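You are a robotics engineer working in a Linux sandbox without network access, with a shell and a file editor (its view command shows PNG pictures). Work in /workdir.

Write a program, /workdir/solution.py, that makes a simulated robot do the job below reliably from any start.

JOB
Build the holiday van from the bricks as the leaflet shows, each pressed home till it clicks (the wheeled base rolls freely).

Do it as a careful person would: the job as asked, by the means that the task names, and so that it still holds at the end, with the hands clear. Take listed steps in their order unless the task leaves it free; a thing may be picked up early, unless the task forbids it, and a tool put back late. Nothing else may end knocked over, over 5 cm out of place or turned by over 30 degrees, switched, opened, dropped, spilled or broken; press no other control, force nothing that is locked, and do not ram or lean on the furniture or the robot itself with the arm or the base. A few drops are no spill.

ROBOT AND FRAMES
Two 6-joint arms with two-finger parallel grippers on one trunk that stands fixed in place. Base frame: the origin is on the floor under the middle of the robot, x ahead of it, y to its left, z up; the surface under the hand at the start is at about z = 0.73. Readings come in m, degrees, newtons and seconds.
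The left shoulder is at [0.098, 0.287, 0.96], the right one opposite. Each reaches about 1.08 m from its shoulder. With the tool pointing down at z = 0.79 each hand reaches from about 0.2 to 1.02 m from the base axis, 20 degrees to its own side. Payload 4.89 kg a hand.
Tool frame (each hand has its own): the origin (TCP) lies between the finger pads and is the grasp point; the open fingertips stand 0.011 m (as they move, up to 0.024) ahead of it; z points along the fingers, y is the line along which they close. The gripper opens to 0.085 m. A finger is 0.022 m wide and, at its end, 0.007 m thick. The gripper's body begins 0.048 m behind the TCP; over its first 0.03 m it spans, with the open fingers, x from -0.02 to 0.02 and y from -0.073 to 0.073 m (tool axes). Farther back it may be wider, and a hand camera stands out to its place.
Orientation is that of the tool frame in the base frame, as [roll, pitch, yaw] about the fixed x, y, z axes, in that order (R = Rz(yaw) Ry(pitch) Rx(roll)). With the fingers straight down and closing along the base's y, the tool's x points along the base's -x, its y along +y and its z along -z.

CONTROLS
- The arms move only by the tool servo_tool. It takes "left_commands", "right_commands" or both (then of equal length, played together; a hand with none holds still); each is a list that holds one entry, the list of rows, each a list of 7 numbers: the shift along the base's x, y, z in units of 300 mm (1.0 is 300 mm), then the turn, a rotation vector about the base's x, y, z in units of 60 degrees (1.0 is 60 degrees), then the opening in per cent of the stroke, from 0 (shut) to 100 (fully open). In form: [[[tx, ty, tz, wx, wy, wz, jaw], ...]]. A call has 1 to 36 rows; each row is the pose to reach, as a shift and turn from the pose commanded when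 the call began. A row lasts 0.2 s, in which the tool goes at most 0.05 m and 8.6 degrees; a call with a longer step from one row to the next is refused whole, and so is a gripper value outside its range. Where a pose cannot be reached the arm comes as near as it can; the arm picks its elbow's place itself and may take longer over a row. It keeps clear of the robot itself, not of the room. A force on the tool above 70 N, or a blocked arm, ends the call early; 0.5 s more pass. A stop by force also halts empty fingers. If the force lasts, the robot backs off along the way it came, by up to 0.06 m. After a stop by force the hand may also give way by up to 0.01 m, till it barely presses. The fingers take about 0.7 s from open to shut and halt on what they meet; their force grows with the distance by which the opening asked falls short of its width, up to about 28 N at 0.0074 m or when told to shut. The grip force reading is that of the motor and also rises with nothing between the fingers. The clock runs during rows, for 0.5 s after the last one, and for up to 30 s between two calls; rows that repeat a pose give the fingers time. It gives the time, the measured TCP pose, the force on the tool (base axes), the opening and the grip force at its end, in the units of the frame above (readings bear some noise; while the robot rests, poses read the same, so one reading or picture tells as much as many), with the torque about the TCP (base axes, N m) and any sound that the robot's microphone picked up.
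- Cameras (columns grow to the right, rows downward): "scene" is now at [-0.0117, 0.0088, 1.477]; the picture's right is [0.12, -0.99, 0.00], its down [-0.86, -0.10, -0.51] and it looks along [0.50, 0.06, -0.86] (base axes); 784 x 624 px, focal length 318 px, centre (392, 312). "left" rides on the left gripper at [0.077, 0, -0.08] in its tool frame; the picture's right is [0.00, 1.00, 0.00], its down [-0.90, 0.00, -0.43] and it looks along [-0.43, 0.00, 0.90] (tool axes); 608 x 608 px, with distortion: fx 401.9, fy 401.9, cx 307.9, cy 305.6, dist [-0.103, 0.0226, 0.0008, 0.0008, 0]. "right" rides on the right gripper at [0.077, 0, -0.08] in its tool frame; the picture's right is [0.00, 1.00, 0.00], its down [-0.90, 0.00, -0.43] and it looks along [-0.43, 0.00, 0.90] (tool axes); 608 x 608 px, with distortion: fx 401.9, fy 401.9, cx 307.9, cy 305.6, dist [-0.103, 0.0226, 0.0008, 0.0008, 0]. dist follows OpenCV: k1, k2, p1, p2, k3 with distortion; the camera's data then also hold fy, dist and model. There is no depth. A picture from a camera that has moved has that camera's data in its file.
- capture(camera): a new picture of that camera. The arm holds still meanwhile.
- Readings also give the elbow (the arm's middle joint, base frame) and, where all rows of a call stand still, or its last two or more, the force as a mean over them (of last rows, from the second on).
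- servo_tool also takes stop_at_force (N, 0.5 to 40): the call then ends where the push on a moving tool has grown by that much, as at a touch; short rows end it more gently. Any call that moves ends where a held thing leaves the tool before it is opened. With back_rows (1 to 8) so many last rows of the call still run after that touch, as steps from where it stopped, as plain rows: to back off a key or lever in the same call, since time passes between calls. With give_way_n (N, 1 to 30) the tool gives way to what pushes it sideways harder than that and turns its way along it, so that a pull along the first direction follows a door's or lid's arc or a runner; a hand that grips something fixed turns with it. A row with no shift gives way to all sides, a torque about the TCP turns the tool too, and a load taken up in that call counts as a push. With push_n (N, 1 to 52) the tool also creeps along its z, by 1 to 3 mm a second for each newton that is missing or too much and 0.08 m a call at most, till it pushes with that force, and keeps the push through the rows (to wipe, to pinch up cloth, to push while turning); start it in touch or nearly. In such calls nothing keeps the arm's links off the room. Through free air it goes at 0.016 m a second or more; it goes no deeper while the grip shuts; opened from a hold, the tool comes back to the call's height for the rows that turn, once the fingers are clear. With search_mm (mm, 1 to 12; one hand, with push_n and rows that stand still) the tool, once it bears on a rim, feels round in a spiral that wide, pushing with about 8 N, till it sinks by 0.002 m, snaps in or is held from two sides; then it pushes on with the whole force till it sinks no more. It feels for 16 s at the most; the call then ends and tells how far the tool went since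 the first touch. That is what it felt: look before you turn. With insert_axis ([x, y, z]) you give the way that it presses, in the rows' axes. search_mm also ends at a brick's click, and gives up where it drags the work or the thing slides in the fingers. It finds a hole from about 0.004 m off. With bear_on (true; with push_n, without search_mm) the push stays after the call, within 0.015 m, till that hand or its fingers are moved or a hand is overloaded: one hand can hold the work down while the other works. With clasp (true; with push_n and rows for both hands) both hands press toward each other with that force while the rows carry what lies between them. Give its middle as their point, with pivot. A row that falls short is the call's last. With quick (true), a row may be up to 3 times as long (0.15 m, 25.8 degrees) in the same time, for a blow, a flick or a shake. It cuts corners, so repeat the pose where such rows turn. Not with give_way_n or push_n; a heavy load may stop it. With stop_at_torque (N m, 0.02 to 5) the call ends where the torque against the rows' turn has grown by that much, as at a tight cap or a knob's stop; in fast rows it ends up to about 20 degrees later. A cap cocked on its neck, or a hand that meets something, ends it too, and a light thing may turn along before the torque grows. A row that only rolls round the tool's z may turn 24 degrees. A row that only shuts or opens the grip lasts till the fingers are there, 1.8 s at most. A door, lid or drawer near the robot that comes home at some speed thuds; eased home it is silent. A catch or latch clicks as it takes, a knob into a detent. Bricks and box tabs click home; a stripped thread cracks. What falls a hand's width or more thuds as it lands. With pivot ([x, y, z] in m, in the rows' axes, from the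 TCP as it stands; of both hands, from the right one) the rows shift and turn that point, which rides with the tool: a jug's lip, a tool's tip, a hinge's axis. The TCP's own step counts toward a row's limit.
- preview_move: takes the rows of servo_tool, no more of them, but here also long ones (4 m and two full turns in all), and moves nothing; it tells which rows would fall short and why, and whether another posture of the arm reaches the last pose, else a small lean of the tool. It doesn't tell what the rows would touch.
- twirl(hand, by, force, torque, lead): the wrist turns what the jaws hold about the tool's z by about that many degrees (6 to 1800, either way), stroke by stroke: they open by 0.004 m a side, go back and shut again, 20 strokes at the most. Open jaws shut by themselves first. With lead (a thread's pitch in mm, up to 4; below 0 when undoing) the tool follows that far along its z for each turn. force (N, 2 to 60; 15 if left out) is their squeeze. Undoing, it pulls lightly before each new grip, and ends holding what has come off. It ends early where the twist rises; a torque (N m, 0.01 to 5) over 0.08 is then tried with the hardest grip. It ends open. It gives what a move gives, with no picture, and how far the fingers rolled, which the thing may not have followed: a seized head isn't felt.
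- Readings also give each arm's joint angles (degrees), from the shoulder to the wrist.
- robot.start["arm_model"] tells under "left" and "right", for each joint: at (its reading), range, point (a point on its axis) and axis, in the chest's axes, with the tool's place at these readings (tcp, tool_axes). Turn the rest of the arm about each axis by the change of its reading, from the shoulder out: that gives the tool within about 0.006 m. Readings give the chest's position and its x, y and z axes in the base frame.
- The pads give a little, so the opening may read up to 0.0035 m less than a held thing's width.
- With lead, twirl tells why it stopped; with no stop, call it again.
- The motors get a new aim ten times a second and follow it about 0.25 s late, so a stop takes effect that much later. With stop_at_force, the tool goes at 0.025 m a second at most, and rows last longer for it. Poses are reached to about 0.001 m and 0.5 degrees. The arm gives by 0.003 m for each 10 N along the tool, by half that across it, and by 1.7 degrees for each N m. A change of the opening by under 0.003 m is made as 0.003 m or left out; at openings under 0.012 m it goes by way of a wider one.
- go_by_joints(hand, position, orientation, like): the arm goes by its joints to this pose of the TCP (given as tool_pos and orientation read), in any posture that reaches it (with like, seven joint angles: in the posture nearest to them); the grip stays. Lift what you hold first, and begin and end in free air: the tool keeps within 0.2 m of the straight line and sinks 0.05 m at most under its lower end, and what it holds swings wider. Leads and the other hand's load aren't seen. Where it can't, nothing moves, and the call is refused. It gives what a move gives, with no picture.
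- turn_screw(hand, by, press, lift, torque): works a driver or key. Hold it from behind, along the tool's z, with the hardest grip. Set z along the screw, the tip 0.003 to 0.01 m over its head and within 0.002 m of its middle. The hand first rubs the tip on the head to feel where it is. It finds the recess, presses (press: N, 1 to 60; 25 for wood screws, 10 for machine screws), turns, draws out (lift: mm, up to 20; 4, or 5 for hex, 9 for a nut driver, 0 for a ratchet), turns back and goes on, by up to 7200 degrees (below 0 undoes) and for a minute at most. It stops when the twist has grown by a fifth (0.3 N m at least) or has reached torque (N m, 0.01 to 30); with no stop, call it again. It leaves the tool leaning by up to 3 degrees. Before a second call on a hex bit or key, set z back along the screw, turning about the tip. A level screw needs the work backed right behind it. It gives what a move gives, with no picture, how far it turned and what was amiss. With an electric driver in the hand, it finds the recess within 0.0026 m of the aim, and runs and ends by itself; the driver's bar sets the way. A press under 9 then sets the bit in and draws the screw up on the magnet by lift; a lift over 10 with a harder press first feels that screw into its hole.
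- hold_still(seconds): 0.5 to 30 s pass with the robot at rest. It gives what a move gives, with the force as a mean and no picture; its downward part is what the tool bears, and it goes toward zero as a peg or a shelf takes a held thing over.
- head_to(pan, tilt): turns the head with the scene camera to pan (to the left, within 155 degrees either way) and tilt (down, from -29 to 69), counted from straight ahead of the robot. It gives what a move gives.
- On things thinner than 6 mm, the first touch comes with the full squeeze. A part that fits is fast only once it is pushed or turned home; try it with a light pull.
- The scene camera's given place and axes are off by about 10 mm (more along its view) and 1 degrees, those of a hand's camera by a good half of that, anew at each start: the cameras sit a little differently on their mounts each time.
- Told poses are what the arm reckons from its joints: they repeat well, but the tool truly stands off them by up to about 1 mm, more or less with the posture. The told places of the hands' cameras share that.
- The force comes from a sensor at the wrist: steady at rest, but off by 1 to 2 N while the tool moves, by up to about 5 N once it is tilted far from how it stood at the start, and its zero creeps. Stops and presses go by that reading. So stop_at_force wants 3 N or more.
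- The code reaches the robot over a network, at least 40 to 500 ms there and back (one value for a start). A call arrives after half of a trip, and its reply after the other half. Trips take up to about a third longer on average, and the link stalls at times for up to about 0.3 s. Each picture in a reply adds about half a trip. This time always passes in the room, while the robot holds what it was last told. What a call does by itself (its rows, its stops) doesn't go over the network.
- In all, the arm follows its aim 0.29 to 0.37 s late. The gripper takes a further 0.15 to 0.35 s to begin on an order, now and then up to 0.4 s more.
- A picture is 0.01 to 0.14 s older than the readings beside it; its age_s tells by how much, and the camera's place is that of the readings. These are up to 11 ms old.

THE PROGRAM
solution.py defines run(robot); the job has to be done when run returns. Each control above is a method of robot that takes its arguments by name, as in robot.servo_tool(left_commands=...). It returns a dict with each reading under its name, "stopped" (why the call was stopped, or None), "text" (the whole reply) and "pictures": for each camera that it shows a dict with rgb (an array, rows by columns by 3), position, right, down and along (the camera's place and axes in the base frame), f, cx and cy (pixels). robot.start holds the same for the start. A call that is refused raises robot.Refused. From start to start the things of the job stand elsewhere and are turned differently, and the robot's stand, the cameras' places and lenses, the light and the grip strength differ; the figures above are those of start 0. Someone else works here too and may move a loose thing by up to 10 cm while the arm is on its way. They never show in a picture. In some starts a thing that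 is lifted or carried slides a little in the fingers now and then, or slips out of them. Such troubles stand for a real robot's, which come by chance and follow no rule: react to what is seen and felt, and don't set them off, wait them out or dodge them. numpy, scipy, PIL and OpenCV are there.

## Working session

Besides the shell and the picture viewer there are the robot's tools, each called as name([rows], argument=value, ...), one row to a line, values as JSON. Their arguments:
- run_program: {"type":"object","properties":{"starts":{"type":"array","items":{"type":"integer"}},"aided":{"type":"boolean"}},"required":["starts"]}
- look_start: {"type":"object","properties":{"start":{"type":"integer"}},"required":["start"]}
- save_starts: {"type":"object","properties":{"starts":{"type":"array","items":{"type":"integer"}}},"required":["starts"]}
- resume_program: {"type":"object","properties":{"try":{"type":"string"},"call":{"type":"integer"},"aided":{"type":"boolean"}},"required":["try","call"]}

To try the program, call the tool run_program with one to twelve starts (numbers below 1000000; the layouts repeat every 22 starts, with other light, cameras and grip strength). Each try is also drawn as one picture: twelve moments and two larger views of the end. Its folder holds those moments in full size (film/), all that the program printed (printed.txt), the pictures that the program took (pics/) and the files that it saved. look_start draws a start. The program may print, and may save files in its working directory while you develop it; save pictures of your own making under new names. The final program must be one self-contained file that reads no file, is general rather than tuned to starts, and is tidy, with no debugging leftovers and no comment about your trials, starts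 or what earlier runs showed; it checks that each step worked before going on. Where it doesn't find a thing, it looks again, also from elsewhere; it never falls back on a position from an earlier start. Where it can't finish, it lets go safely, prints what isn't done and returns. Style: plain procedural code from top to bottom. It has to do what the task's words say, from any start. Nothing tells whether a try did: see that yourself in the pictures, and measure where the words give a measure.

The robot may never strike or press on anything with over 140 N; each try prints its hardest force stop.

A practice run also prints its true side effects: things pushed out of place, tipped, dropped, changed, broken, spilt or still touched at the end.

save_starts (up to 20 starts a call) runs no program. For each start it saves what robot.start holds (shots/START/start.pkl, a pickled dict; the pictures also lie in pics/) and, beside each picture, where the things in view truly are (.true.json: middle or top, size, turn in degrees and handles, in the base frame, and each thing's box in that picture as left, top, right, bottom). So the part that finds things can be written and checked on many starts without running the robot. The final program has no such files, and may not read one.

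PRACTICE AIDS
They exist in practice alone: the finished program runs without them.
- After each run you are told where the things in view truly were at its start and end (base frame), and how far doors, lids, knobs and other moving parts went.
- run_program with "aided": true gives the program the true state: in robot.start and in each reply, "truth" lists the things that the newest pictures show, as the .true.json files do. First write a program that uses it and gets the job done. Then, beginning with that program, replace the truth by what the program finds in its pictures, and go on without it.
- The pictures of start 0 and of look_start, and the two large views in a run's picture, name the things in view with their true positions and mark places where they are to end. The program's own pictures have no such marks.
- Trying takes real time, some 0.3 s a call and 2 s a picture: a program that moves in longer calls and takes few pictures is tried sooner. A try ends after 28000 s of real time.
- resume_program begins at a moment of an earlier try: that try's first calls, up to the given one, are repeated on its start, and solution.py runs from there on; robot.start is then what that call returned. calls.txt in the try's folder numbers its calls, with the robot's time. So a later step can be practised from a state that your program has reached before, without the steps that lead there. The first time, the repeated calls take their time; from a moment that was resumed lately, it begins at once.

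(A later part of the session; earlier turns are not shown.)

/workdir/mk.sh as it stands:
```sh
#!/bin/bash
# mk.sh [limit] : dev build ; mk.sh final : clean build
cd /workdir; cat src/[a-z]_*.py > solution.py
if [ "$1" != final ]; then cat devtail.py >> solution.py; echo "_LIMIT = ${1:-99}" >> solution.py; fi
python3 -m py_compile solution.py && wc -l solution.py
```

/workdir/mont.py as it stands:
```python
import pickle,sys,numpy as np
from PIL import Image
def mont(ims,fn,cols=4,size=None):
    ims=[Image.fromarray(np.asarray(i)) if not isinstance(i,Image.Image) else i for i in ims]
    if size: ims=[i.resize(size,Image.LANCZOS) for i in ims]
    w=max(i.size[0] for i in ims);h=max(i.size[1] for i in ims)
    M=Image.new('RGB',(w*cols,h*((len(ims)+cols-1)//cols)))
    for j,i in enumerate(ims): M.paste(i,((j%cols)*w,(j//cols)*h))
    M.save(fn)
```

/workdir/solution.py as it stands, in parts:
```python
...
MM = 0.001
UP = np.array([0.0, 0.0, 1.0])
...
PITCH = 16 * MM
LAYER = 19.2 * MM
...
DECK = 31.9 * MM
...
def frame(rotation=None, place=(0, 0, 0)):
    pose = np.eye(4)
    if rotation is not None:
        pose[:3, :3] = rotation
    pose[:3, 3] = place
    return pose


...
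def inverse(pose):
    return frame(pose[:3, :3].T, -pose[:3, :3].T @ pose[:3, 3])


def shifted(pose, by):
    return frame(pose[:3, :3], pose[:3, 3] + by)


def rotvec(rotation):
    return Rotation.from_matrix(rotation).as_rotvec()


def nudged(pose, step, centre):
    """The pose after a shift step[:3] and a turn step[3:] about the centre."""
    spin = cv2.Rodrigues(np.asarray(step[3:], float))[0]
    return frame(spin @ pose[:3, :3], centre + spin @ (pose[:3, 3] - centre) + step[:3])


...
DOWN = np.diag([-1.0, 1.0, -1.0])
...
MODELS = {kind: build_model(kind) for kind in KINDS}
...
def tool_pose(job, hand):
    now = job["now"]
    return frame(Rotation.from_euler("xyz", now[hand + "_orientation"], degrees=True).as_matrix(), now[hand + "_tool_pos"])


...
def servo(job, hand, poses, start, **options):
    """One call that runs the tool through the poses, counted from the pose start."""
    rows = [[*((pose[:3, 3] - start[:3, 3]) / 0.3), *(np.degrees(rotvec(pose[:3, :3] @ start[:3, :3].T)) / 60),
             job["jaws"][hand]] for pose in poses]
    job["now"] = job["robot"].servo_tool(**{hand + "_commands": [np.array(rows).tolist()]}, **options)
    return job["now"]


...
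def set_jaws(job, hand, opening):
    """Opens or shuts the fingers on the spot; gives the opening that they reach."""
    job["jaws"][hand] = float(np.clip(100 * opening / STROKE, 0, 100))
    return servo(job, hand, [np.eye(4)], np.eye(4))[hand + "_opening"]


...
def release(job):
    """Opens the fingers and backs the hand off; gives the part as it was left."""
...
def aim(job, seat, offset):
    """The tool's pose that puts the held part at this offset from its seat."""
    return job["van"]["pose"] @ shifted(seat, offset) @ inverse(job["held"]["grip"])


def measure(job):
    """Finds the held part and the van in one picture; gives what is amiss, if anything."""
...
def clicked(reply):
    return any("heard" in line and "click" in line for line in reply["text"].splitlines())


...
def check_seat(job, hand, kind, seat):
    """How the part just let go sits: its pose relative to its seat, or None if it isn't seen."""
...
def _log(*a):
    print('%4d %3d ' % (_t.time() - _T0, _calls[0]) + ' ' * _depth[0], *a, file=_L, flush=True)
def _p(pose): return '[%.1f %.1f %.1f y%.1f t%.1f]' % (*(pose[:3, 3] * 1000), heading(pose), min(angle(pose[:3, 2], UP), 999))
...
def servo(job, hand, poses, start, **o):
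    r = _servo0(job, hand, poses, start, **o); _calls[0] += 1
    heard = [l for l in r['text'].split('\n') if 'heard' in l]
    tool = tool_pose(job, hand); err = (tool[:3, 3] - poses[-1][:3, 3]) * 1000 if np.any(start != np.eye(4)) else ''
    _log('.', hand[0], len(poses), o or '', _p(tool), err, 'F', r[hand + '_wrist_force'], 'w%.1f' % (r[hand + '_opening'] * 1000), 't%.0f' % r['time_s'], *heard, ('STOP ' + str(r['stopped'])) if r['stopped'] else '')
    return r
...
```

```bash
cd /workdir && cat src/c_detect.py; cat vis.py; ls runs; ls runs/010_start0 | head -30
```

```text
# ---------------------------------------------------------------- finding the board and the parts

def find_board(views):
    """The pose of the grey board on the wooden table, and how well it stands out."""
    cell = 5 * MM
    x, y = np.meshgrid(np.arange(-0.2, 1.5, cell), np.arange(-0.95, 0.95, cell))
    grey, wood = np.zeros((2, *x.shape), np.float32)
    for view in views:
        pixels = project(view, np.stack([x, y, 0 * x + BOARD_Z], -1))
        rgb, seen = sample(view["rgb"], pixels) + 10, in_picture(view, pixels)
        warmth, light = np.log(rgb[..., 0] / rgb[..., 2]), rgb.mean(2)
        grey = np.maximum(grey, np.clip((0.55 - warmth) / 0.3, 0, 1) * np.clip((light - 50) / 30, 0, 1) * seen)
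        wood = np.maximum(wood, np.clip((warmth - 0.35) / 0.3, 0, 1) * seen)
    u, v = np.meshgrid(*[np.arange(-100, 101) * cell] * 2)
    best = (-1, None)
    for yaw in np.arange(-90, 90, 1.5):
        c, s = np.cos(np.radians(yaw)), np.sin(np.radians(yaw))
        out = np.maximum(np.abs(c * u + s * v) - BOARD_HALF[0], np.abs(c * v - s * u) - BOARD_HALF[1])
        inner, rim, outer = ((mask / mask.sum()).astype(np.float32) for mask in
                             (out < 0, (out < 0) & (out > -0.025), (out > 0) & (out < 0.025)))
        score = (cv2.filter2D(grey, -1, inner + rim - outer, borderType=cv2.BORDER_CONSTANT) +
                 cv2.filter2D(wood, -1, outer - rim, borderType=cv2.BORDER_CONSTANT)) / 3
        at = score.argmax()
        if score.flat[at] > best[0]:
            best = (float(score.flat[at]), frame(turn("z", yaw), (x.flat[at], y.flat[at], BOARD_Z)))
    return best[1], best[0]


def refine_board(views, board):
    """Fits the board's upper rim to the views."""
    corners = np.array([(-1, -1, 0), (1, -1, 0), (1, 1, 0), (-1, 1, 0)]) * np.r_[BOARD_HALF, 0]
    rim = np.vstack([line_edge(a, b, UP, UP)[::3] for a, b in zip(corners, np.roll(corners, 1, 0))])
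    model = {"edges": rim, "solids": block((-0.1, -0.1, -0.02), (0.1, 0.1, -0.01))[None]}
    return fit(views, model, board, (10, 8, 6, 4, 3, 2), level=True)


def board_outside(board, points):
    """How far the points lie outside the board's outline (below 0 on the board)."""
    return (np.abs(carry(inverse(board), points)[..., :2]) - BOARD_HALF).max(-1)


def hull(view, points):
    return cv2.convexHull(np.round(project(view, points)).clip(-5000, 5000).astype(np.int32))


def disc(size):
    return cv2.getStructuringElement(cv2.MORPH_ELLIPSE, (size, size))


def grown(mask, size):
    return cv2.dilate(mask.astype(np.uint8), disc(size)) > 0


def outline_mask(view, model, pose):
    mask = np.zeros(view["rgb"].shape[:2], np.uint8)
    return cv2.fillConvexPoly(mask, hull(view, carry(pose, model["edges"][::3, :3])), 1) > 0


def top_view(view, board, margin):
    """The view as a camera at the same place would see it straight down, one pixel to the millimetre."""
    eye = carry(inverse(board), view["camera"][:3, 3])
    height = eye[2] - 12 * MM
    half = BOARD_HALF + margin + 0.03
    low, high = np.maximum(-half, eye[:2] - 1.3 * height), np.minimum(half, eye[:2] + 1.3 * height)
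    x, y = np.meshgrid(np.arange(low[0], high[0], MM), np.arange(high[1], low[1], -MM))
    if min(x.shape) < 40:
        return None
    points = carry(board, np.stack([x, y, 0 * x + 12 * MM], -1))
    pixels = project(view, points)
    blur = max(0.3, 0.4 * view["focal"][0] * MM / height)
    fingers = np.zeros(view["rgb"].shape[:2], np.uint8)
    for corners in view["hiding"]:
        cv2.fillConvexPoly(fingers, hull(view, corners), 1)
    valid = in_picture(view, pixels) & (sample(cv2.dilate(fingers, disc(25)), pixels) == 0)
    top = make_view({"rgb": sample(cv2.GaussianBlur(view["rgb"], (0, 0), blur), pixels, cv2.INTER_CUBIC).clip(0, 255),
                     "position": view["camera"][:3, 3], "right": board[:3, 0], "down": -board[:3, 1], "along": -UP,
                     "f": height / MM, "cx": (eye[0] - low[0]) / MM, "cy": (high[1] - eye[1]) / MM})
    top.update(valid=valid.astype(np.uint8), points=points, outside=board_outside(board, points), board=board)
    return top


def busy_mask(top):
    """Where edges of several directions meet, as on the parts and not on the board."""
    xx, xy, yy = (cv2.GaussianBlur((top[a] * top[b]).sum(2) / top["light"] ** 2, (0, 0), 4)
                  for a, b in (("dx", "dx"), ("dx", "dy"), ("dy", "dy")))
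    corners = np.sqrt(np.maximum((xx + yy) / 2 - np.hypot((xx - yy) / 2, xy), 0))
    return (corners > 0.038) & ~grown(top["valid"] == 0, 7)


def tints(top, busy):
    """The log of each pixel's colour over that of the bare board nearby."""
    rgb = np.log(cv2.GaussianBlur(top["rgb"], (0, 0), 0.7) + 6)
    bare = (top["valid"] > 0) & (top["outside"] < -0.015) & ~grown(busy, 25)
    grey = np.median(rgb[bare] if bare.sum() > 500 else rgb[top["valid"] > 0], 0)
    spread = np.dstack([rgb * bare[..., None], bare]).astype(np.float32)
    spread = cv2.blur(cv2.blur(spread, (61, 61)), (61, 61))
    return rgb - (spread[..., :3] + 0.1 * grey) / (spread[..., 3:] + 0.1)


def has_colour(tint, colour):
    """Whether a tint may be that colour; glare makes all of them pale."""
    r, g, b = np.moveaxis(tint, -1, 0)
    return {"blue": (b - r > 0.2) & (b - g > 0.1) & (b > -0.9),
            "green": (g - r > 0.15) & (g - b > 0.1),
            "red": (r - g > 0.25) & (g - b < 0.35 * (r - g)),
            "yellow": (r - g > 0) & (g - b > 0.1 + 0.6 * (r - g)) & (r > -0.5),
            "white": (np.abs(r - g) < 0.25) & (g - b > -0.25) & (g - b < 0.4) & (g > -0.3),
            "any": np.ones(r.shape, bool)}[colour]


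def direction_maps(top):
    """For eight directions, how near each pixel lies to an edge that faces that way."""
    xx, xy, yy = ((top[a] * top[b]).sum(2) for a, b in (("dx", "dx"), ("dx", "dy"), ("dy", "dy")))
    maps = []
    for arc in np.arange(8) * np.pi / 8:
        swing = (xx - yy) / 2 * np.cos(2 * arc) + xy * np.sin(2 * arc)
        across, slant = (np.sqrt(np.maximum((xx + yy) / 2 + sign * swing, 0)) for sign in (1, -1))
        contrast = np.maximum(across - 1.5 * slant, 0) / top["light"]
        strength = (contrast ** 2 / (contrast ** 2 + 0.05 ** 2)).astype(np.float32)
        maps.append(cv2.GaussianBlur(cv2.dilate(strength, disc(3)), (0, 0), 1.0))
    maps = np.array(maps)
    maps = top["valid"] * (maps - 0.4 * maps.mean(0) - 0.15)
    return np.pad(maps, ((0, 0), (120, 120), (120, 120))).astype(np.float32)


def resting_turns(kind, effort, axes):
    """How a part may lie: upright; with more effort leaning about one of the axes, on a side or on its head."""
    period = 360 / len(symmetries(kind))
    step = 3 if kind == "van" else 7.5 if effort else 5
    upright = [turn("z", yaw) for yaw in np.arange(0, period, step)]
    if not effort:
        return np.array(upright)
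    sides = [turn("x", 180)] + ([] if kind == "plate" else [turn("y", -90), turn("x", 90)])
    if kind == "slope":
        sides += [turn("y", 90), turn("y", 142), turn("x", -90)]
    lying = [turn("z", yaw) @ side for side in sides for yaw in np.arange(0, 360, step)]
    if effort == 1:
        return np.array(lying + [turn(axis, lean) @ one for axis in axes for lean in (14, 24, 34) for one in upright])
    ways = [turn("z", way)[:, 0] for way in range(0, 360, 45)]
    return np.array([turn(axis, lean) @ one for axis in ways for lean in (18, 36) for one in upright] +
                    [turn(axis, 24) @ one for axis in axes for one in lying])


def template_poses(top, kind, spots, effort, count):
    """The likeliest poses of a part whose middle shows at one of the spots (pixels)."""
    model, board, maps, eye = MODELS[kind], top["board"], top["maps"], top["camera"][:3, 3]
    anchor = spots[np.linalg.norm(spots - spots.mean(0), axis=1).argmin()]
    local = carry(inverse(board), top["points"][anchor[1], anchor[0]])[:2]
    rims = [np.sign(local[i]) * np.cross(UP, board[:3, i]) for i in (0, 1) if abs(local[i]) > BOARD_HALF[i] - 0.06]
    turns = resting_turns(kind, effort, rims)
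    heights = BOARD_Z - ((model["corners"] - model["middle"]) @ turns[:, 2].T).min(0)
    heights -= 6 * MM * bool(rims) * (1 + (np.abs(turns[:, 2]).max(1) < 0.99))

    def on_ray(spot, z):
        ray = top["points"][spot[1], spot[0]] - eye
        return eye + np.multiply.outer((z - eye[2]) / ray[2], ray)

    edges = model["edges"][np.random.default_rng(0).permutation(len(model["edges"]))]
    samples = 300 if kind == "van" else 150
    starts = (spots[:, 1] + 120) * maps.shape[2] + spots[:, 0] + 120
    scores = []
    for rotation, middle in zip(turns, on_ray(anchor, heights)):
        shown = edges[facing_edges(edges, (eye - middle) @ rotation + model["middle"])]
        part = shown[:samples]
        points = (part[:, :3] - model["middle"]) @ rotation.T + middle
        pixels, ahead = project(top, np.array([points, points + MM * part[:, 3:6] @ rotation.T]))
        along = ahead - pixels
        way = np.round(np.arctan2(along[:, 0], -along[:, 1]) / (np.pi / 8)).astype(int) % 8
        offset = np.round(pixels - anchor).astype(int).clip(-119, 119)
        index = (way * maps.shape[1] + offset[:, 1]) * maps.shape[2] + offset[:, 0]
        weight = part[:, 13] / MM * np.linalg.norm(along, axis=1) * len(shown) / len(part)
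        scores.append(weight.astype(np.float32) @ maps.take(index[:, None] + starts))
    poses = []
    for best in np.argsort(-np.max(scores, 1)):
        middle = on_ray(spots[scores[best].argmax()], heights[best])
        pose = frame(turns[best], middle - turns[best] @ model["middle"])
        if all(pose_gap(kind, pose, other) > 8 * MM for other in poses):
            poses.append(pose)
        if len(poses) == count:
            break
    return poses


def symmetries(kind):
    nx, ny, _, _ = KINDS[kind]
    return [frame(turn("z", yaw)) for yaw in range(0, 360, 360 if kind in ("slope", "van") else 90 if nx == ny else 180)]


def pose_gap(kind, a, b):
    """How far the corners of a part move between two poses, at the least."""
    corners = MODELS[kind]["corners"]
    return min(np.linalg.norm(carry(a @ same, corners) - carry(b, corners), axis=1).max() for same in symmetries(kind))


def middle_of(part):
    return carry(part["pose"], MODELS[part["kind"]]["middle"])


def lowest(kind, pose):
    return carry(pose, MODELS[kind]["edges"][:, :3])[:, 2].min()


def edge_pixels(top):
    """The top view's edge pixels, the way that each runs and its strength (0 to 1)."""
    dx, dy = (np.int16(1000 * top[axis] / top["light"][..., None]) for axis in ("dx", "dy"))
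    row, column = np.nonzero(cv2.Canny(dx, dy, 12, 24, L2gradient=True) * top["valid"])
    slopes = dx[row, column] + 1j * dy[row, column]
    across, contrast = np.angle((slopes ** 2).sum(1)) / 2, np.linalg.norm(slopes, axis=1) / 1000
    return np.c_[column, row], np.c_[-np.sin(across), np.cos(across)], contrast ** 2 / (contrast ** 2 + 0.04 ** 2)


def rated(result, kind, top, blockers):
    """Rates a fit by the edge pixels that it explains and those that it leaves over, if colour and height are right."""
    model, pose = MODELS[kind], result["pose"]
    inside = outline_mask(top, model, pose) & (top["valid"] > 0)
    edges = moved_edges(visible_edges(top, model, pose, blockers)[0], pose)
    if not (len(edges) > 20 and inside.any() and TABLE_Z - 18 * MM < lowest(kind, pose) < BOARD_Z + 22 * MM and
            has_colour(np.median(top["tint"][inside], 0), KINDS[kind][3])):
        return dict(result, kind=kind, rating=-np.inf)
    pixels = project(top, edges[:, :3])
    along = unit(project(top, edges[:, :3] + MM * edges[:, 3:6]) - pixels)
    close = grown(inside, 3)[top["edges"][0][:, 1], top["edges"][0][:, 0]]
    spots, ways, strength = (column[close] for column in top["edges"])
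    distance, index = cKDTree(pixels).query(spots, 6)
    agrees = (np.exp(-0.5 * (np.maximum(distance - 0.9, 0) / 0.6) ** 2) * (along[index] * ways[:, None]).sum(2) ** 4).max(1)
    spare = strength @ (distance[:, 0] > 2.5)
    return dict(result, kind=kind, spare=spare, rating=strength @ agrees * (0.4 + result["support"]) - spare)


def stands_firm(part, board):
    """Whether an upright part has its weight well over the board, at the board's height."""
    return board_outside(board, middle_of(part)) < -15 * MM and abs(part["pose"][2, 3] - BOARD_Z) < 5 * MM


def explain(view, top, kinds, spots, efforts, blockers):
    """The part that best explains a patch of the top view."""
    best = {"rating": -np.inf, "support": 0.0}
    for effort in efforts:
        level = effort == 0
        guesses = [rated(fit([top], MODELS[kind], pose, (4, 3, 2, 1.5), blockers, level), kind, top, blockers)
                   for kind in kinds for pose in template_poses(top, kind, spots, effort, 3 if level else 5)]
        guesses.sort(key=lambda guess: -guess["rating"])
        for rank, guess in enumerate(guesses):
            kind = guess["kind"]
            rivals = sum(other["kind"] == kind for other in guesses[:rank])
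            if kind == "van" or guess["rating"] > max(60, 0.5 * guesses[0]["rating"]) and rivals < (2 if level else 3):
                result = locate(view, MODELS[kind], guess["pose"], 2.4 * MM, 6 * MM, blockers, level)
                result = rated(result, kind, top, blockers)
                result["rating"] *= (1.0, 0.88, 0.8)[effort]
                best = max(best, result, key=lambda one: one["rating"])
        if best["support"] > 0.62 and best["spare"] < 0.08 * best["rating"] and (effort or stands_firm(best, top["board"])):
            break
    return best


def patch_mask(top, busy, colours):
    """The pixels that may show parts of these colours."""
    mask = np.any([has_colour(top["tint"], colour) for colour in colours], 0)
    if "white" in colours:
        mask &= busy | grown(busy, 41) & (top["tint"][..., 1] > 0.2)
    else:
        mask &= busy if "any" in colours else grown(busy, 15)
    return cv2.morphologyEx(mask.astype(np.uint8), cv2.MORPH_OPEN, np.ones((3, 3))) > 0


def detect(view, board, kinds, margin=0.06, known=(), near=None, radius=0.15):
    """The parts of the given kinds that the view shows, and the places of patches that fit none.

    known lists the parts that are already accounted for.
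    """
    top = top_view(view, board, margin)
    if top is None or top["valid"].sum() < 2000:
        return [], []
    busy = busy_mask(top)
    top.update(tint=tints(top, busy), maps=direction_maps(top), edges=edge_pixels(top))
    wanted = (top["outside"] < margin) & (top["valid"] > 0)
    if near is not None:
        wanted &= np.linalg.norm((top["points"] - near)[..., :2], axis=2) < radius
    inner = cv2.distanceTransform(np.pad(top["valid"][1:-1, 1:-1], 1), cv2.DIST_L2, 3) > 22
    taken, blockers = np.zeros_like(busy), []
    for part in known:
        taken |= outline_mask(top, MODELS[part["kind"]], part["pose"])
        blockers.append(moved_solids(MODELS[part["kind"]]["bodies"], part["pose"]))
    parts, riddles = [], []
    for colours in (["any"], ["blue"], ["green"], ["red"], ["white", "yellow"]):
        choice = [kind for kind in kinds if KINDS[kind][3] in colours]
        size, least = (30, 0.4) if "any" in colours else (15, 0.085)
        left = patch_mask(top, busy, colours) & (top["outside"] < margin)
        for _ in range(2 if "any" in colours else 16):
            left &= ~grown(taken, 19)
            density = cv2.GaussianBlur(left.astype(np.float32), (0, 0), size) * (wanted & ~taken)
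            if not choice or density.max() < least:
                break
            seed = np.unravel_index(density.argmax(), density.shape)
            around = np.hypot(*(np.indices(busy.shape) - np.reshape(seed, (2, 1, 1)))) < 1.8 * size
            spots = np.argwhere((around & ~taken)[::2, ::2])[:, ::-1] * 2
            thorough = inner[seed] and "any" not in colours
            best = explain(view, top, choice, spots, (0, 1, 2) if thorough else (0,), blockers)
            if best["rating"] > 120 and best["support"] > 0.5:
                taken |= outline_mask(top, MODELS[best["kind"]], best["pose"])
                blockers.append(moved_solids(MODELS[best["kind"]]["bodies"], best["pose"]))
                parts.append(best)
                if "any" in colours:
                    break
            else:
                left &= ~grown(around, 13)
                if thorough:
                    riddles.append(top["points"][seed])
    return parts, riddles
import glob,pickle
for f in sorted(glob.glob('/workdir/src/[a-z]_*.py')): exec(compile(open(f).read(),f,'exec'))
np.set_printoptions(precision=2,suppress=True,linewidth=170)
from mont import mont
def tool_of(r,h): return frame(Rotation.from_euler('xyz',r[h+'_orientation'],degrees=True).as_matrix(),r[h+'_tool_pos'])
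def view_of(x,fix=None):
    h=x['hand']
    if h=='scene': return make_view(x['pic'])
    return make_view(x['pic'],tool_of(x['r'],h),x['r'][h+'_opening'],fix)
def things_of(x):
    t=x['truth']; t=t['things'] if isinstance(t,dict) else t
    return [a for a in t if 'size' in a]
NAMES={'blue two-by-four brick':('brick',-90),'blue two-by-four sloped brick':('slope',0),'white one-by-four window frame':('windscreen',-90),'white one-by-three window frame':('window',0),'white three-by-four building plate':('plate',-90),'red two-by-two brick':('red',0),'yellow two-by-two brick':('yellow',0),'green round brick':('green',0),'dark grey wheeled base':('van',0)}
def true_pose(t):
    k,d=NAMES[t['name']]
    return k,frame(turn('z',t['yaw']+d),[t['centre'][0],t['centre'][1],t['foot_top_z'][0]])
def draw(view,items,zoom=4,pad=15,gamma=0.8,blockers=()):
    P=[project(view,carry(p,visible_edges(view,m,p,blockers)[0][:,:3])) for m,p in items]
    A=np.vstack(P); lo=np.maximum(A.min(0)-pad,0).astype(int); hi=(A.max(0)+pad).astype(int)
    im=(255*(view['rgb'][lo[1]:hi[1],lo[0]:hi[0]]/255)**gamma).astype(np.uint8)
    im=cv2.resize(im,None,fx=zoom,fy=zoom,interpolation=cv2.INTER_CUBIC)
    for i,p in enumerate(P):
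        for q in (p-lo+0.5)*zoom-0.5: cv2.circle(im,tuple(np.round(q*8).astype(int)),8 if zoom>2 else 4,[(0,255,0),(255,0,255),(255,255,0)][i%3],-1,cv2.LINE_AA,3)
    return im
002_start1
004_start0
005_start0
006_start0
007_start0
007_start3
008_start0
009_start1
009_start13
009_start18
009_start19
009_start21
009_start24
009_start39
009_start4
010_start0
calls.txt
film
film.png
log.txt
pics
printed.txt
solution.py
state00.pkl
state01.pkl
state02.pkl
state03.pkl
view000.pkl
view001.pkl
view002.pkl
view003.pkl
view004.pkl
view005.pkl
view006.pkl
view007.pkl
view008.pkl
view009.pkl
view010.pkl
view011.pkl
view012.pkl
view013.pkl
view014.pkl
view015.pkl
view016.pkl
view017.pkl
view018.pkl
```

```bash
cd /workdir && sed -n '100,400p' runs/010_start0/log.txt | cut -c1-190
```

```text
 176  47  > put_on ([-16.0 0.0 31.9 y0.0 t0.0])
 183  48   . r 9  [508.7 94.3 827.0 y88.0 t179.9] [ 0.26 -0.61 -1.14] F [-0.3, 0.3, 0.3] w63.6 t146 
 185  49   look right view18
 185  49   = see_held True [0.1 -0.7 21.4 y0.2 t179.6]
 185  49   = track_van True van[508.7 110.9 741.4 y88.2 t0.2] s0.63/0.61 r0
 187  50   . r 2  [508.5 94.2 826.8 y88.6 t179.0] [-0.35 -0.19 -0.2 ] F [-0.3, 0.6, 0.6] w63.6 t149 
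 192  51   . r 8 {'stop_at_force': 5} [509.3 94.9 800.7 y88.6 t179.5] [0.45 0.51 0.33] F [0.3, 0.3, 0.3] w63.6 t152 
 192  51   > line_up ([-16.0 0.0 31.9 y0.0 t0.0], [0.  0.  5.8])
 193  52    look right view19
 193  52    = see_held True [-0.3 -0.3 21.1 y0.1 t179.5]
 193  52    = track_van True van[508.9 110.7 741.8 y88.2 t0.1] s0.61/0.57 r0
 196  53    . r 2  [508.2 94.8 800.9 y88.1 t179.5] [-0.52 -0.1   0.29] F [0.0, 0.5, 0.1] w63.6 t154 
 198  54    look right view20
 198  54    = see_held True [-0.2 -0.3 21.2 y0.1 t179.5]
 198  54    = track_van True van[508.7 110.8 741.8 y88.2 t0.1] s0.62/0.57 r0
 200  55    . r 2  [509.3 94.8 800.9 y88.6 t179.5] [ 0.66 -0.04  0.19] F [-0.1, 0.4, 0.2] w63.6 t156 
 202  56    look right view21
 202  56    = see_held True [-0.2 -0.3 21.5 y0.1 t179.5]
 202  56    = track_van True van[508.9 110.8 741.7 y88.2 t0.1] s0.61/0.57 r0
 205  57    . r 2  [508.2 94.5 800.7 y88.1 t179.5] [-0.56 -0.33 -0.17] F [0.5, 0.5, 0.1] w63.6 t159 
 206  58    look right view22
 207  58    = see_held True [0.1 -0.0 21.1 y0.1 t179.5]
 207  58    = track_van True van[509.0 110.8 741.9 y88.2 t0.1] s0.62/0.57 r0
 209  59    . r 2  [509.1 95.0 800.9 y88.5 t179.5] [0.49 0.4  0.29] F [0.1, 0.4, 0.3] w63.6 t162 
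 215  60   . r 4  [508.2 94.7 798.2 y88.5 t179.5] [-0.41  0.11  0.09] F [1.1, 0.6, 1.9] w63.6 t164 
 215  60   > press (right, (12, 20, 28, 34))
 227  61    . r 6 {'push_n': 12} [508.4 95.2 797.9 y88.5 t179.4]  F [-1.9, 0.4, 11.3] w63.6 t166 
 241  62    . r 6 {'push_n': 20} [508.5 95.6 797.6 y88.5 t179.3]  F [-3.5, 0.6, 19.6] w63.6 t168 
 256  63    . r 6 {'push_n': 28} [508.7 96.7 790.1 y88.5 t179.3]  F [-4.6, 0.7, 24.9] w63.6 t170 heard: click 
 256  63   < press True 
 271  64   . r 5  [508.7 95.8 790.2 y88.5 t179.4] [ 0.   -0.9  -6.54] F [-4.5, 0.3, 11.3] w63.6 t173 
 281  65   . r 3  [508.5 95.4 790.2 y88.5 t179.4] [-0.2  -0.4  -2.97] F [1.1, 0.4, 2.0] w63.6 t174 
 281  65  > release ()
 289  66   . r 1  [508.4 95.1 790.0 y88.5 t179.4]  F [-0.1, 0.2, 0.3] w76.0 t176 
 291  67   . r 4  [508.8 94.1 844.6 y88.5 t179.4] [ 0.02 -0.81 -0.6 ] F [0.4, -0.2, 0.0] w76.0 t178 
 291  67  < release brick[508.4 95.7 769.1 y88.4 t0.3] s0.00/0.00 r0 
 292  68   look right view23
 292  68   = track_van True van[508.5 111.4 741.9 y88.4 t0.1] s0.66/0.70 r0
 292  68  = check_seat [-0.2 -0.1 -0.2 y0.0 t0.4] 
 292  68  #### BUILD 1 brick
 292  68  > fetch (brick, [-48.0 0.0 31.9 y0.0 t0.0])
 292  68   = plan_for <left brick tool[417.4 311.5 758.7 y92.9 t180.0] w64/69 BUILD> 
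 292  68   > inspect (left, brick[417.4 311.5 737.6 y92.9 t0.0] s0.74/1.00 r634, -87.1)
 296  69    . r 16  [399.2 -319.4 1119.3 y179.6 t179.8] [-0.8  0.6 -0.7] F [-0.2, 0.4, 0.1] w76.0 t184 
 299  70    . l 14  [417.3 311.8 834.2 y93.2 t179.9] [-0.1   0.25 -0.15] F [0.3, -0.1, 0.5] w85.3 t188 
 301  71    look left view24
 302  71    = detect ((brick[416.2 311.3 741.6 y93.0 t0.0] s0.82/1.00 r687, brick[486.5 397.0 741.6 y19.1 t0.0] s0.82/1.00 r659, yellow[437.2 217.0 741.1 y42.4 t0.0] s0.87/1.00 r545, windscr
 302  71   < inspect brick[416.2 311.3 741.6 y93.0 t0.0] s0.82/1.00 r687 
 302  71   = plan_for <left brick tool[416.0 315.3 762.7 y93.0 t180.0] w64/75 BUILD> 
 302  71   > grasp (<left brick tool[416.0 315.3 762.7 y93.0 t180.0] w64/75 BUILD>)
 305  72    . l 1  [417.3 311.9 834.3 y93.2 t179.8]  F [0.4, -0.3, 0.4] w74.4 t192 
 308  73    . l 3  [416.0 315.1 817.9 y92.8 t179.8] [-0.03 -0.16  0.25] F [0.7, -0.4, 0.1] w74.4 t194 
 312  74    . l 15 {'stop_at_force': 6} [416.7 315.1 762.6 y92.8 t179.8] [ 0.67 -0.16 -0.05] F [0.3, -0.2, 0.6] w74.4 t198 
 318  75    . l 1  [416.2 315.1 766.1 y92.9 t179.9]  F [0.0, -0.5, -0.1] w0.0 t200 STOP stopped in row 1 (left hand): the force on the tool passed its limit at 91 N (the readings are from af
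 322  76    . l 1  [416.3 315.1 766.0 y92.9 t179.9]  F [0.1, -0.7, 0.3] w74.8 t202 
 323  77    . l 3  [416.2 315.1 817.8 y92.9 t179.9] [ 0.17 -0.16  0.15] F [0.2, -0.6, -0.3] w74.8 t204 
 323  77   < grasp False 
 324  77   = plan_for <left brick tool[416.4 307.3 762.7 y93.0 t180.0] w64/69 BUILD> 
 324  77   > inspect (left, brick[416.2 311.3 741.6 y93.0 t0.0] s0.82/1.00 r687, -87.02)
 326  78    . l 3  [416.2 311.7 838.3 y92.9 t179.8] [-0.04  0.43  0.  ] F [0.1, -0.6, -0.7] w74.8 t206 
 327  79    look left view25
 328  79    = detect ((brick[501.9 310.4 741.3 y93.1 t0.0] s0.88/1.00 r769, brick[486.6 397.3 741.7 y19.1 t0.0] s0.81/1.00 r652, yellow[437.4 217.4 741.2 y42.3 t0.0] s0.88/1.00 r533, windscr
 328  79   = plan_for <left brick tool[501.9 310.4 762.4 y93.1 t180.0] w64/75 BUILD> 
 328  79   > inspect (left, brick[501.9 310.4 741.3 y93.1 t0.0] s0.88/1.00 r769, -86.87)
 331  80    . l 4  [502.0 309.6 837.4 y93.4 t179.6] [ 0.14 -0.78 -0.63] F [-0.4, -0.6, -0.3] w74.8 t210 
 332  81    look left view26
 334  81    = detect ((brick[501.5 310.3 741.2 y92.8 t0.0] s0.82/1.00 r679, brick[486.4 397.3 741.5 y19.0 t0.0] s0.71/0.99 r449, yellow[436.6 215.7 739.7 y42.4 t0.0] s0.86/0.42 r139), ()) 
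 334  81   < inspect brick[501.5 310.3 741.2 y92.8 t0.0] s0.82/1.00 r679 
 334  81   = plan_for <left brick tool[501.5 310.3 762.3 y92.8 t180.0] w64/75 BUILD> 
 334  81   > grasp (<left brick tool[501.5 310.3 762.3 y92.8 t180.0] w64/75 BUILD>)
 337  82    . l 1  [501.9 309.7 837.5 y93.4 t179.6]  F [-0.5, -0.6, 0.1] w74.8 t214 
 339  83    . l 3  [501.8 310.8 817.7 y92.9 t179.6] [0.33 0.52 0.43] F [0.2, -0.5, 0.5] w74.8 t216 
 343  84    . l 15 {'stop_at_force': 6} [501.2 310.4 762.5 y92.9 t179.6] [-0.27  0.12  0.23] F [-0.1, -0.8, -0.2] w74.8 t220 
 351  85    . l 1  [501.2 310.4 762.8 y92.9 t179.7]  F [0.0, -0.5, -0.1] w63.6 t222 
 351  85   < grasp True 
 351  85  < fetch True 
 351  85  > put_on ([-48.0 0.0 31.9 y0.0 t0.0])
 364  86   . l 20  [505.0 138.0 836.0 y-145.8 t179.9] [-0.15 -0.44 -0.45] F [0.1, -0.4, 0.0] w63.6 t227 
 369  87   . l 9  [507.1 62.1 836.0 y-92.0 t179.8] [ 0.2   0.08 -0.5 ] F [0.2, 0.0, -0.3] w63.6 t230 
 371  88   look left view27
 371  88   = see_held True [-0.0 1.0 20.6 y-179.8 t179.0]
 371  88   = track_van True van[508.3 111.8 742.4 y88.3 t0.2] s0.76/0.55 r0
 374  89   . l 2  [507.6 62.2 836.1 y-91.5 t179.2] [-0.14 -0.23  0.1 ] F [0.2, -0.2, -0.2] w63.6 t233 
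 379  90   . l 10 {'stop_at_force': 5} [507.2 62.2 800.2 y-91.5 t179.2] [-0.54 -0.23 -0.39] F [-0.1, -0.2, 0.6] w63.6 t236 
 379  90   > line_up ([-48.0 0.0 31.9 y0.0 t0.0], [0.  0.  5.8])
 381  91    look left view28
 381  91    = see_held True [-0.3 0.2 20.4 y-179.8 t179.0]
 381  91    = track_van True van[508.4 112.0 742.4 y88.3 t0.2] s0.68/0.43 r0
 385  92    . l 2  [506.7 64.6 800.4 y-91.5 t179.4] [-0.57  0.64  0.04] F [0.2, -0.3, 0.3] w63.6 t239 
 386  93    look left view29
 386  93    = see_held True [-0.1 -0.2 20.9 y-179.7 t179.1]
 387  93    = track_van True van[508.6 112.5 741.7 y88.4 t0.1] s0.65/0.46 r0
 391  94    . l 2  [508.2 64.7 800.2 y-91.0 t178.9] [ 1.23 -0.09 -0.06] F [0.6, -0.6, -0.1] w63.6 t242 
 393  95    look left view30
 394  95    = see_held True [-0.3 0.7 20.4 y-179.9 t178.9]
 394  95    = track_van True van[508.3 112.1 742.6 y88.3 t0.1] s0.64/0.44 r0
 398  96    . l 2  [507.0 63.6 801.2 y-91.5 t178.7] [-0.48 -0.42  0.63] F [0.3, -0.2, 0.3] w63.6 t244 
 400  97    look left view31
 400  97    = see_held True [-0.3 0.2 20.7 y-179.8 t179.0]
 400  97    = track_van True van[508.5 112.1 742.3 y88.3 t0.2] s0.67/0.44 r0
 403  98    . l 2  [507.0 64.3 799.9 y-92.0 t179.2] [-0.25  0.22 -0.69] F [0.3, -0.1, -0.5] w63.6 t246 
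 407  99   . l 3  [507.7 63.8 798.4 y-91.5 t179.2] [ 0.46 -0.28  0.31] F [0.3, -0.2, -0.4] w63.6 t248 
 407  99   > press (left, (12, 20, 28, 34))
 417 100    . l 6 {'push_n': 12} [507.6 63.6 797.4 y-91.6 t179.1]  F [-1.4, -0.3, 10.2] w63.6 t251 
 430 101    . l 6 {'push_n': 20} [508.0 63.3 794.8 y-91.6 t179.2]  F [-2.8, 0.0, 17.2] w63.6 t253 
 445 102    . l 6 {'push_n': 28} [507.8 62.5 790.3 y-91.6 t179.2]  F [-5.6, -0.3, 28.6] w63.6 t255 heard: click 
 445 102   < press True 
 456 103   . l 5  [508.0 63.8 790.3 y-91.6 t179.3] [ 0.2   1.3  -7.86] F [-2.9, -0.6, 13.1] w63.6 t257 
 466 104   . l 3  [507.9 63.5 790.4 y-91.5 t179.3] [-0.1  -0.3  -3.57] F [0.1, -0.8, 1.4] w63.6 t259 
 466 104  > release ()
 472 105   . l 1  [507.9 63.5 790.4 y-91.5 t179.3]  F [0.3, -0.8, 0.4] w75.6 t261 
 474 106   . l 4  [507.6 64.7 845.5 y-91.5 t179.3] [0.07 0.61 0.1 ] F [0.0, -0.3, -0.1] w75.6 t263 
 474 106  < release brick[507.8 63.6 769.7 y88.3 t0.3] s0.00/0.00 r0 
 475 107   look left view32
 476 107   = track_van True van[509.0 111.5 742.4 y88.3 t0.1] s0.75/0.74 r0
 476 107  = check_seat [0.1 0.0 -0.2 y0.1 t0.4] 
 476 107  #### BUILD 2 brick
 476 107  > fetch (brick, [16.0 0.0 31.9 y0.0 t0.0])
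 476 107   = plan_for <left brick tool[486.8 397.4 761.4 y-160.8 t180.0] w64/75 BUILD> 
 476 107   > inspect (left, brick[486.8 397.4 740.3 y19.2 t0.0] s0.77/1.00 r624, 19.15)
 479 108    . l 12  [486.3 397.2 836.7 y-160.6 t179.9] [-0.52 -0.19 -0.36] F [0.2, -0.5, 0.3] w75.6 t268 
 481 109    look left view33
 482 109    = detect ((brick[486.6 397.1 741.6 y19.2 t0.0] s0.83/1.00 r662, brick[369.9 428.4 745.6 y-79.5 t89.5] s0.66/0.95 r265), ()) 
 482 109   < inspect brick[486.6 397.1 741.6 y19.2 t0.0] s0.83/1.00 r662 
 482 109   = plan_for <left brick tool[486.6 397.1 762.7 y-160.8 t180.0] w64/75 BUILD> 
 482 109   > grasp (<left brick tool[486.6 397.1 762.7 y-160.8 t180.0] w64/75 BUILD>)
 485 110    . l 1  [486.3 397.2 836.7 y-160.5 t179.8]  F [-0.1, -0.5, 0.3] w75.6 t271 
 486 111    . l 3  [486.8 397.2 818.6 y-161.0 t179.6] [0.17 0.11 0.95] F [0.4, -0.2, 0.6] w75.6 t273 
 490 112    . l 15 {'stop_at_force': 6} [486.9 396.9 761.9 y-161.0 t179.9] [ 0.27 -0.19 -0.75] F [0.1, -0.8, 0.8] w75.6 t277 
 497 113    . l 1  [486.9 397.0 762.1 y-160.7 t179.8]  F [0.4, -0.4, 0.6] w63.6 t279 
 497 113   < grasp True 
 497 113  < fetch True 
 497 113  > put_on ([16.0 0.0 31.9 y0.0 t0.0])
 506 114   . l 13  [509.1 128.6 836.4 y-91.8 t179.7] [-0.59 -0.38 -0.1 ] F [0.1, -0.2, -0.1] w63.6 t283 
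 508 115   look left view34
 508 115   = see_held True [-0.5 0.1 20.3 y-179.7 t179.4]
 509 115   = track_van True van[508.8 112.3 741.9 y88.6 t1.0] s0.68/0.71 r0
 512 116   . l 2  [510.1 128.8 836.5 y-91.4 t179.7] [0.62 0.28 0.1 ] F [0.6, -0.3, -0.6] w63.6 t286 
 517 117   . l 11 {'stop_at_force': 5} [509.3 128.5 800.2 y-91.0 t179.4] [-0.18 -0.02  0.06] F [0.0, -0.7, 0.4] w63.6 t289 
 517 117   > line_up ([16.0 0.0 31.9 y0.0 t0.0], [0.  0.  5.8])
 519 118    look left view35
 521 118    = see_held True [-0.7 0.5 20.2 y-180.0 t179.3]
 522 118    = track_van True van[509.0 112.0 741.9 y88.3 t0.4] s0.61/0.66 r0
 529 119    . l 2  [509.4 127.0 800.0 y-91.5 t179.8] [-0.47  0.02  0.14] F [0.3, -0.6, 0.1] w63.6 t294 
 531 120    look left view36
 531 120    = see_held True [-0.2 0.4 20.0 y180.0 t179.2]
 531 120    = track_van True van[508.9 110.9 742.3 y88.3 t0.1] s0.64/0.68 r0
 535 121    . l 2  [510.3 127.0 800.1 y-91.5 t179.1] [0.61 0.12 0.16] F [0.6, -0.3, -0.3] w63.6 t297 
 536 122    look left view37
 539 122    = see_held True [-0.8 0.1 20.1 y-179.8 t179.4]
 539 122    = track_van True van[509.1 111.3 742.4 y88.3 t0.2] s0.65/0.67 r0
 546 123    . l 2  [509.6 126.9 800.2 y-91.5 t179.5] [-0.13  0.3   0.04] F [0.1, -0.7, -0.2] w63.6 t302 
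 548 124    look left view38
 550 124    = see_held True [-0.5 -0.1 20.3 y-179.8 t179.4]
 550 124    = track_van True van[509.2 111.6 741.8 y88.3 t0.3] s0.60/0.68 r0
 557 125    . l 2  [509.6 127.0 799.3 y-91.5 t179.5] [-0.02 -0.04 -0.53] F [0.4, -0.2, 0.1] w63.6 t307 
 563 126   . l 3  [509.4 126.9 797.8 y-91.5 t179.4] [-0.21 -0.15  0.47] F [0.7, -0.4, 0.9] w63.6 t309 
 563 126   > press (left, (12, 20, 28, 34))
 577 127    . l 6 {'push_n': 12} [509.5 126.5 797.1 y-91.5 t179.4]  F [-2.0, -0.3, 12.0] w63.6 t312 
 591 128    . l 6 {'push_n': 20} [509.6 126.2 796.6 y-91.5 t179.2]  F [-4.1, -0.4, 19.2] w63.6 t314 
 604 129    . l 6 {'push_n': 28} [509.8 125.4 790.4 y-91.6 t179.4]  F [-5.9, -0.2, 26.5] w63.6 t316 heard: click 
 604 129   < press True 
 616 130   . l 5  [509.7 126.2 790.3 y-91.5 t179.4] [-0.1   0.8  -7.23] F [-3.5, -0.5, 11.5] w63.6 t318 
 625 131   . l 3  [509.4 126.1 790.3 y-91.5 t179.4] [-0.3  -0.1  -3.08] F [-0.1, -0.5, 0.3] w63.6 t320 
 625 131  > release ()
 630 132   . l 1  [509.5 126.1 790.3 y-91.6 t179.6]  F [0.1, -0.4, -0.2] w75.6 t322 
 632 133   . l 4  [509.1 126.7 845.5 y-91.6 t179.4] [0.07 0.21 0.2 ] F [0.0, -0.5, -0.6] w75.6 t324 
 632 133  < release brick[509.6 126.5 770.0 y88.3 t0.1] s0.00/0.00 r0 
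 634 134   look left view39
 634 134   = track_van True van[509.0 110.8 741.3 y88.4 t0.4] s0.67/0.77 r0
 634 134  = check_seat [-0.5 0.0 0.7 y-0.0 t1.1] 
 634 134  #### BUILD 3 slope
 638 135  . l 14  [399.8 419.8 1120.1 y179.8 t179.9] [-0.2 -0.2  0.1] F [0.4, -0.7, 0.1] w75.6 t329 
 638 135  END
```

```bash
cd /workdir && cat > t20.py <<'E'
import pickle
for n in list(range(18,24))+list(range(27,39)):
    v=pickle.load(open('runs/010_start0/view%03d.pkl'%n,'rb')); h='right' if n<24 else 'left'; r=v['now']
    print(n,r[h+'_joint angles'],r[h+'_tool_pos'],r[h+'_orientation'])
print(r['text'])
E
python3 t20.py; for d in runs/009_*; do echo $d $(stat -c %y $d/solution.py | cut -c12-19) $(stat -c %y $d/data.pkl| cut -c12-19) $(stat -c %y $d/film.png| cut -c12-19); done; sed -n 55,66p runs/010_start0/calls.txt | cut -c1-300
```

```text
18 [37.6, 36.6, 0.0, 89.7, 126.4, 90.1, 129.6] [0.5087, 0.0943, 0.827] [179.9, 0.1, 88.0]
19 [37.4, 38.7, 0.0, 90.8, 129.8, 89.6, 128.8] [0.5093, 0.0949, 0.8007] [-180.0, -0.5, 88.6]
20 [37.5, 38.6, 0.0, 90.9, 129.9, 89.6, 129.4] [0.5082, 0.0948, 0.8009] [180.0, -0.5, 88.1]
21 [37.4, 38.7, 0.0, 90.8, 129.8, 89.6, 128.8] [0.5093, 0.0948, 0.8009] [180.0, -0.5, 88.6]
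22 [37.5, 38.6, 0.0, 90.9, 129.9, 89.6, 129.4] [0.5082, 0.0945, 0.8007] [180.0, -0.5, 88.1]
23 [37.3, 35.1, 0.0, 89.2, 124.4, 89.4, 128.9] [0.5088, 0.0941, 0.8446] [-179.7, -0.5, 88.5]
27 [25.1, 24.0, 0.0, 109.7, 133.7, 89.8, 113.1] [0.5071, 0.0621, 0.836] [180.0, -0.2, -92.0]
28 [25.0, 27.5, 0.0, 111.5, 139.8, 89.7, 113.5] [0.5072, 0.0622, 0.8002] [-179.4, -0.6, -91.5]
29 [24.7, 27.4, 0.0, 111.5, 139.2, 89.4, 113.2] [0.5067, 0.0646, 0.8004] [-179.9, -0.6, -91.5]
30 [24.4, 27.4, 0.0, 111.7, 139.6, 89.0, 113.4] [0.5082, 0.0647, 0.8002] [-179.9, -1.1, -91.0]
31 [24.7, 27.2, 0.0, 111.9, 140.1, 89.3, 113.2] [0.507, 0.0636, 0.8012] [-179.4, -1.1, -91.5]
32 [24.7, 22.7, 0.0, 109.9, 133.3, 89.6, 113.2] [0.5076, 0.0647, 0.8455] [-179.6, -0.6, -91.5]
33 [-15.2, 7.5, 0.0, 133.0, 140.7, 90.1, 4.2] [0.4863, 0.3972, 0.8367] [-180.0, 0.1, -160.6]
34 [18.5, 20.1, 0.0, 115.6, 135.3, 90.0, 106.7] [0.5091, 0.1286, 0.8364] [179.7, 0.1, -91.8]
35 [18.7, 24.1, 0.0, 117.1, 141.2, 90.6, 107.7] [0.5093, 0.1285, 0.8002] [-179.8, 0.6, -91.0]
36 [18.7, 24.1, 0.0, 117.1, 141.5, 90.1, 107.2] [0.5094, 0.127, 0.8] [-179.8, 0.1, -91.5]
37 [18.6, 24.1, 0.0, 117.6, 142.5, 89.9, 107.0] [0.5103, 0.127, 0.8001] [-179.2, -0.3, -91.5]
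38 [18.4, 24.1, 0.0, 117.2, 141.4, 89.6, 106.9] [0.5096, 0.1269, 0.8002] [180.0, -0.5, -91.5]
time_s: 302.5
left_tool_pos: [0.5096, 0.1269, 0.8002]
left_orientation: [180.0, -0.5, -91.5]
left_wrist_force: [0.1, -0.7, -0.2]
left_torque: [0.11, 0.03, -0.01]
left_opening: 0.0636
left_grasp_force: 27.5
left_joint angles: [18.4, 24.1, 0.0, 117.2, 141.4, 89.6, 106.9]
left_elbow: [0.2231, 0.3581, 1.3481]
right_tool_pos: [0.3994, -0.3194, 1.1194]
right_orientation: [179.8, 0.1, 179.6]
right_wrist_force: [-0.3, -0.4, 0.4]
right_torque: [0.05, -0.06, 0.0]
right_opening: 0.076
right_grasp_force: 0.1
right_joint angles: [-5.9, -22.8, 0.0, 111.4, 88.7, 89.8, -5.4]
right_elbow: [-0.103, -0.396, 1.3519]
left joints allow a turn about the tool's z of: [280.0, -60.0]
chest position: [-0.0001, 0.0, 0.9601]
chest axes: [[1.0, 0.0, 0.0], [0.0, 1.0, 0.0], [0.0, 0.0, 1.0]]
head pan, tilt: [6.7, 59.6]
stops so far: 1, the hardest at 91 N
runs/009_start1 23:14:25 23:18:12 00:00:00
runs/009_start13 23:13:31 23:16:25 00:00:00
runs/009_start18 23:14:23 23:17:16 00:00:00
runs/009_start19 23:13:30 23:16:31 00:00:00
runs/009_start21 23:14:16 23:17:20 00:00:00
runs/009_start24 23:13:30 23:16:37 00:00:00
runs/009_start39 23:13:30 23:16:39 00:00:00
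runs/009_start4 23:14:27 23:17:26 00:00:00
55 154.4 s capture
56 156.5 s servo_tool
57 157.0 s capture
58 159.0 s servo_tool
59 159.5 s capture
60 161.6 s servo_tool
61 163.5 s servo_tool
62 165.8 s servo_tool
63 168.2 s servo_tool
64 170.5 s servo_tool
65 172.7 s servo_tool
66 174.4 s servo_tool
```

```bash
cd /workdir && cat > exp1.py <<'E'

def _resume(robot, d, view, state):
    v = _pk.load(open('/workdir/runs/%s/view%03d.pkl' % (d, view), 'rb')); job = v['job']
    MODELS['van'] = _pk.load(open('/workdir/runs/%s/state%02d.pkl' % (d, state), 'rb'))[1]
    job.update(robot=robot, now=robot.start); return job
def _go(job, hand, goal, stride=1.5*MM):
    last = job['aim']; step = np.r_[goal[:3, 3] - last[:3, 3], rotvec(goal[:3, :3] @ last[:3, :3].T)]
    n = max(1, int(np.ceil(np.linalg.norm(step[:3]) / stride)))
    r = servo(job, hand, [nudged(last, step * (i + 1) / n, last[:3, 3]) for i in range(n)], last); job['aim'] = goal
    return r
def _rel(job, seat): return _p(inverse(job['van']['pose'] @ seat) @ tool_pose(job, 'right') @ job['held']['grip'])
def _run0(robot):
    n = len(open('/workdir/expcount').read()); open('/workdir/expcount', 'a').write('x')
    job = _resume(robot, '010_start0', 22, 0); seat = frame(None, (-PITCH, 0, DECK)); h = 'right'
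    job['aim'] = shifted(tool_pose(job, h), np.array([-0.3, -0.1, 0]) * MM)
    if n == 0:
        for off in ((0, 0.7), (0, 1.1), (0, -1.1), (1.1, 0), (-0.8, 0)):
            measure(job)
            _go(job, h, aim(job, seat, np.array([*off, 5.7]) * MM)); _log('OFF', off, _rel(job, seat))
            _go(job, h, aim(job, seat, np.array([*off, 0]) * MM)); _log('   DOWN', _rel(job, seat))
            _go(job, h, aim(job, seat, np.array([*off, 5.7]) * MM), 3 * MM)
        measure(job)
        _go(job, h, aim(job, seat, np.array([1.5, 1.5, 4.5]) * MM)); _log('OFF', _rel(job, seat))
        r = servo(job, h, [np.eye(4)] * 2, np.eye(4), push_n=35, search_mm=3); _log(r['text'][:700]); _log(_rel(job, seat))
        measure(job); _log(_rel(job, seat))
    if n == 1:
        measure(job); _go(job, h, aim(job, seat, np.array([0, 0, 5.7]) * MM))
        for z in (-1, -2.5, -4, -5.5, -7, -8.5, -10):
            r = _go(job, h, aim(job, seat, z * MM * UP)); _log('Z', z, _rel(job, seat))
            if clicked(r): break
        _go(job, h, tool_pose(job, h), 3 * MM); measure(job); _log(_rel(job, seat))
    if n == 2:
        measure(job); _go(job, h, aim(job, seat, np.array([0, 0, 5.7]) * MM))
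        r = _go(job, h, aim(job, seat, 0 * UP)); _log(_rel(job, seat))
        _go(job, h, tool_pose(job, h), 3 * MM); release(job); check_seat(job, h, 'brick', seat)
        set_jaws(job, h, 0); job['aim'] = tool_pose(job, h)
        top = job['van']['pose'] @ seat @ frame(DOWN, (0, 0, LAYER + 24 * MM))
        _go(job, h, shifted(top, 10 * MM * UP), 0.02)
        for z in (5, 2, -1, -4, -7, -10):
            r = _go(job, h, shifted(top, z * MM * UP)); _log('Z', z)
            if clicked(r): break
        _go(job, h, shifted(top, 30 * MM * UP), 0.01); set_jaws(job, h, 0.07); check_seat(job, h, 'brick', seat)
E
./mk.sh; cat exp1.py >> solution.py; : > expcount
```

```text
1619 solution.py
```

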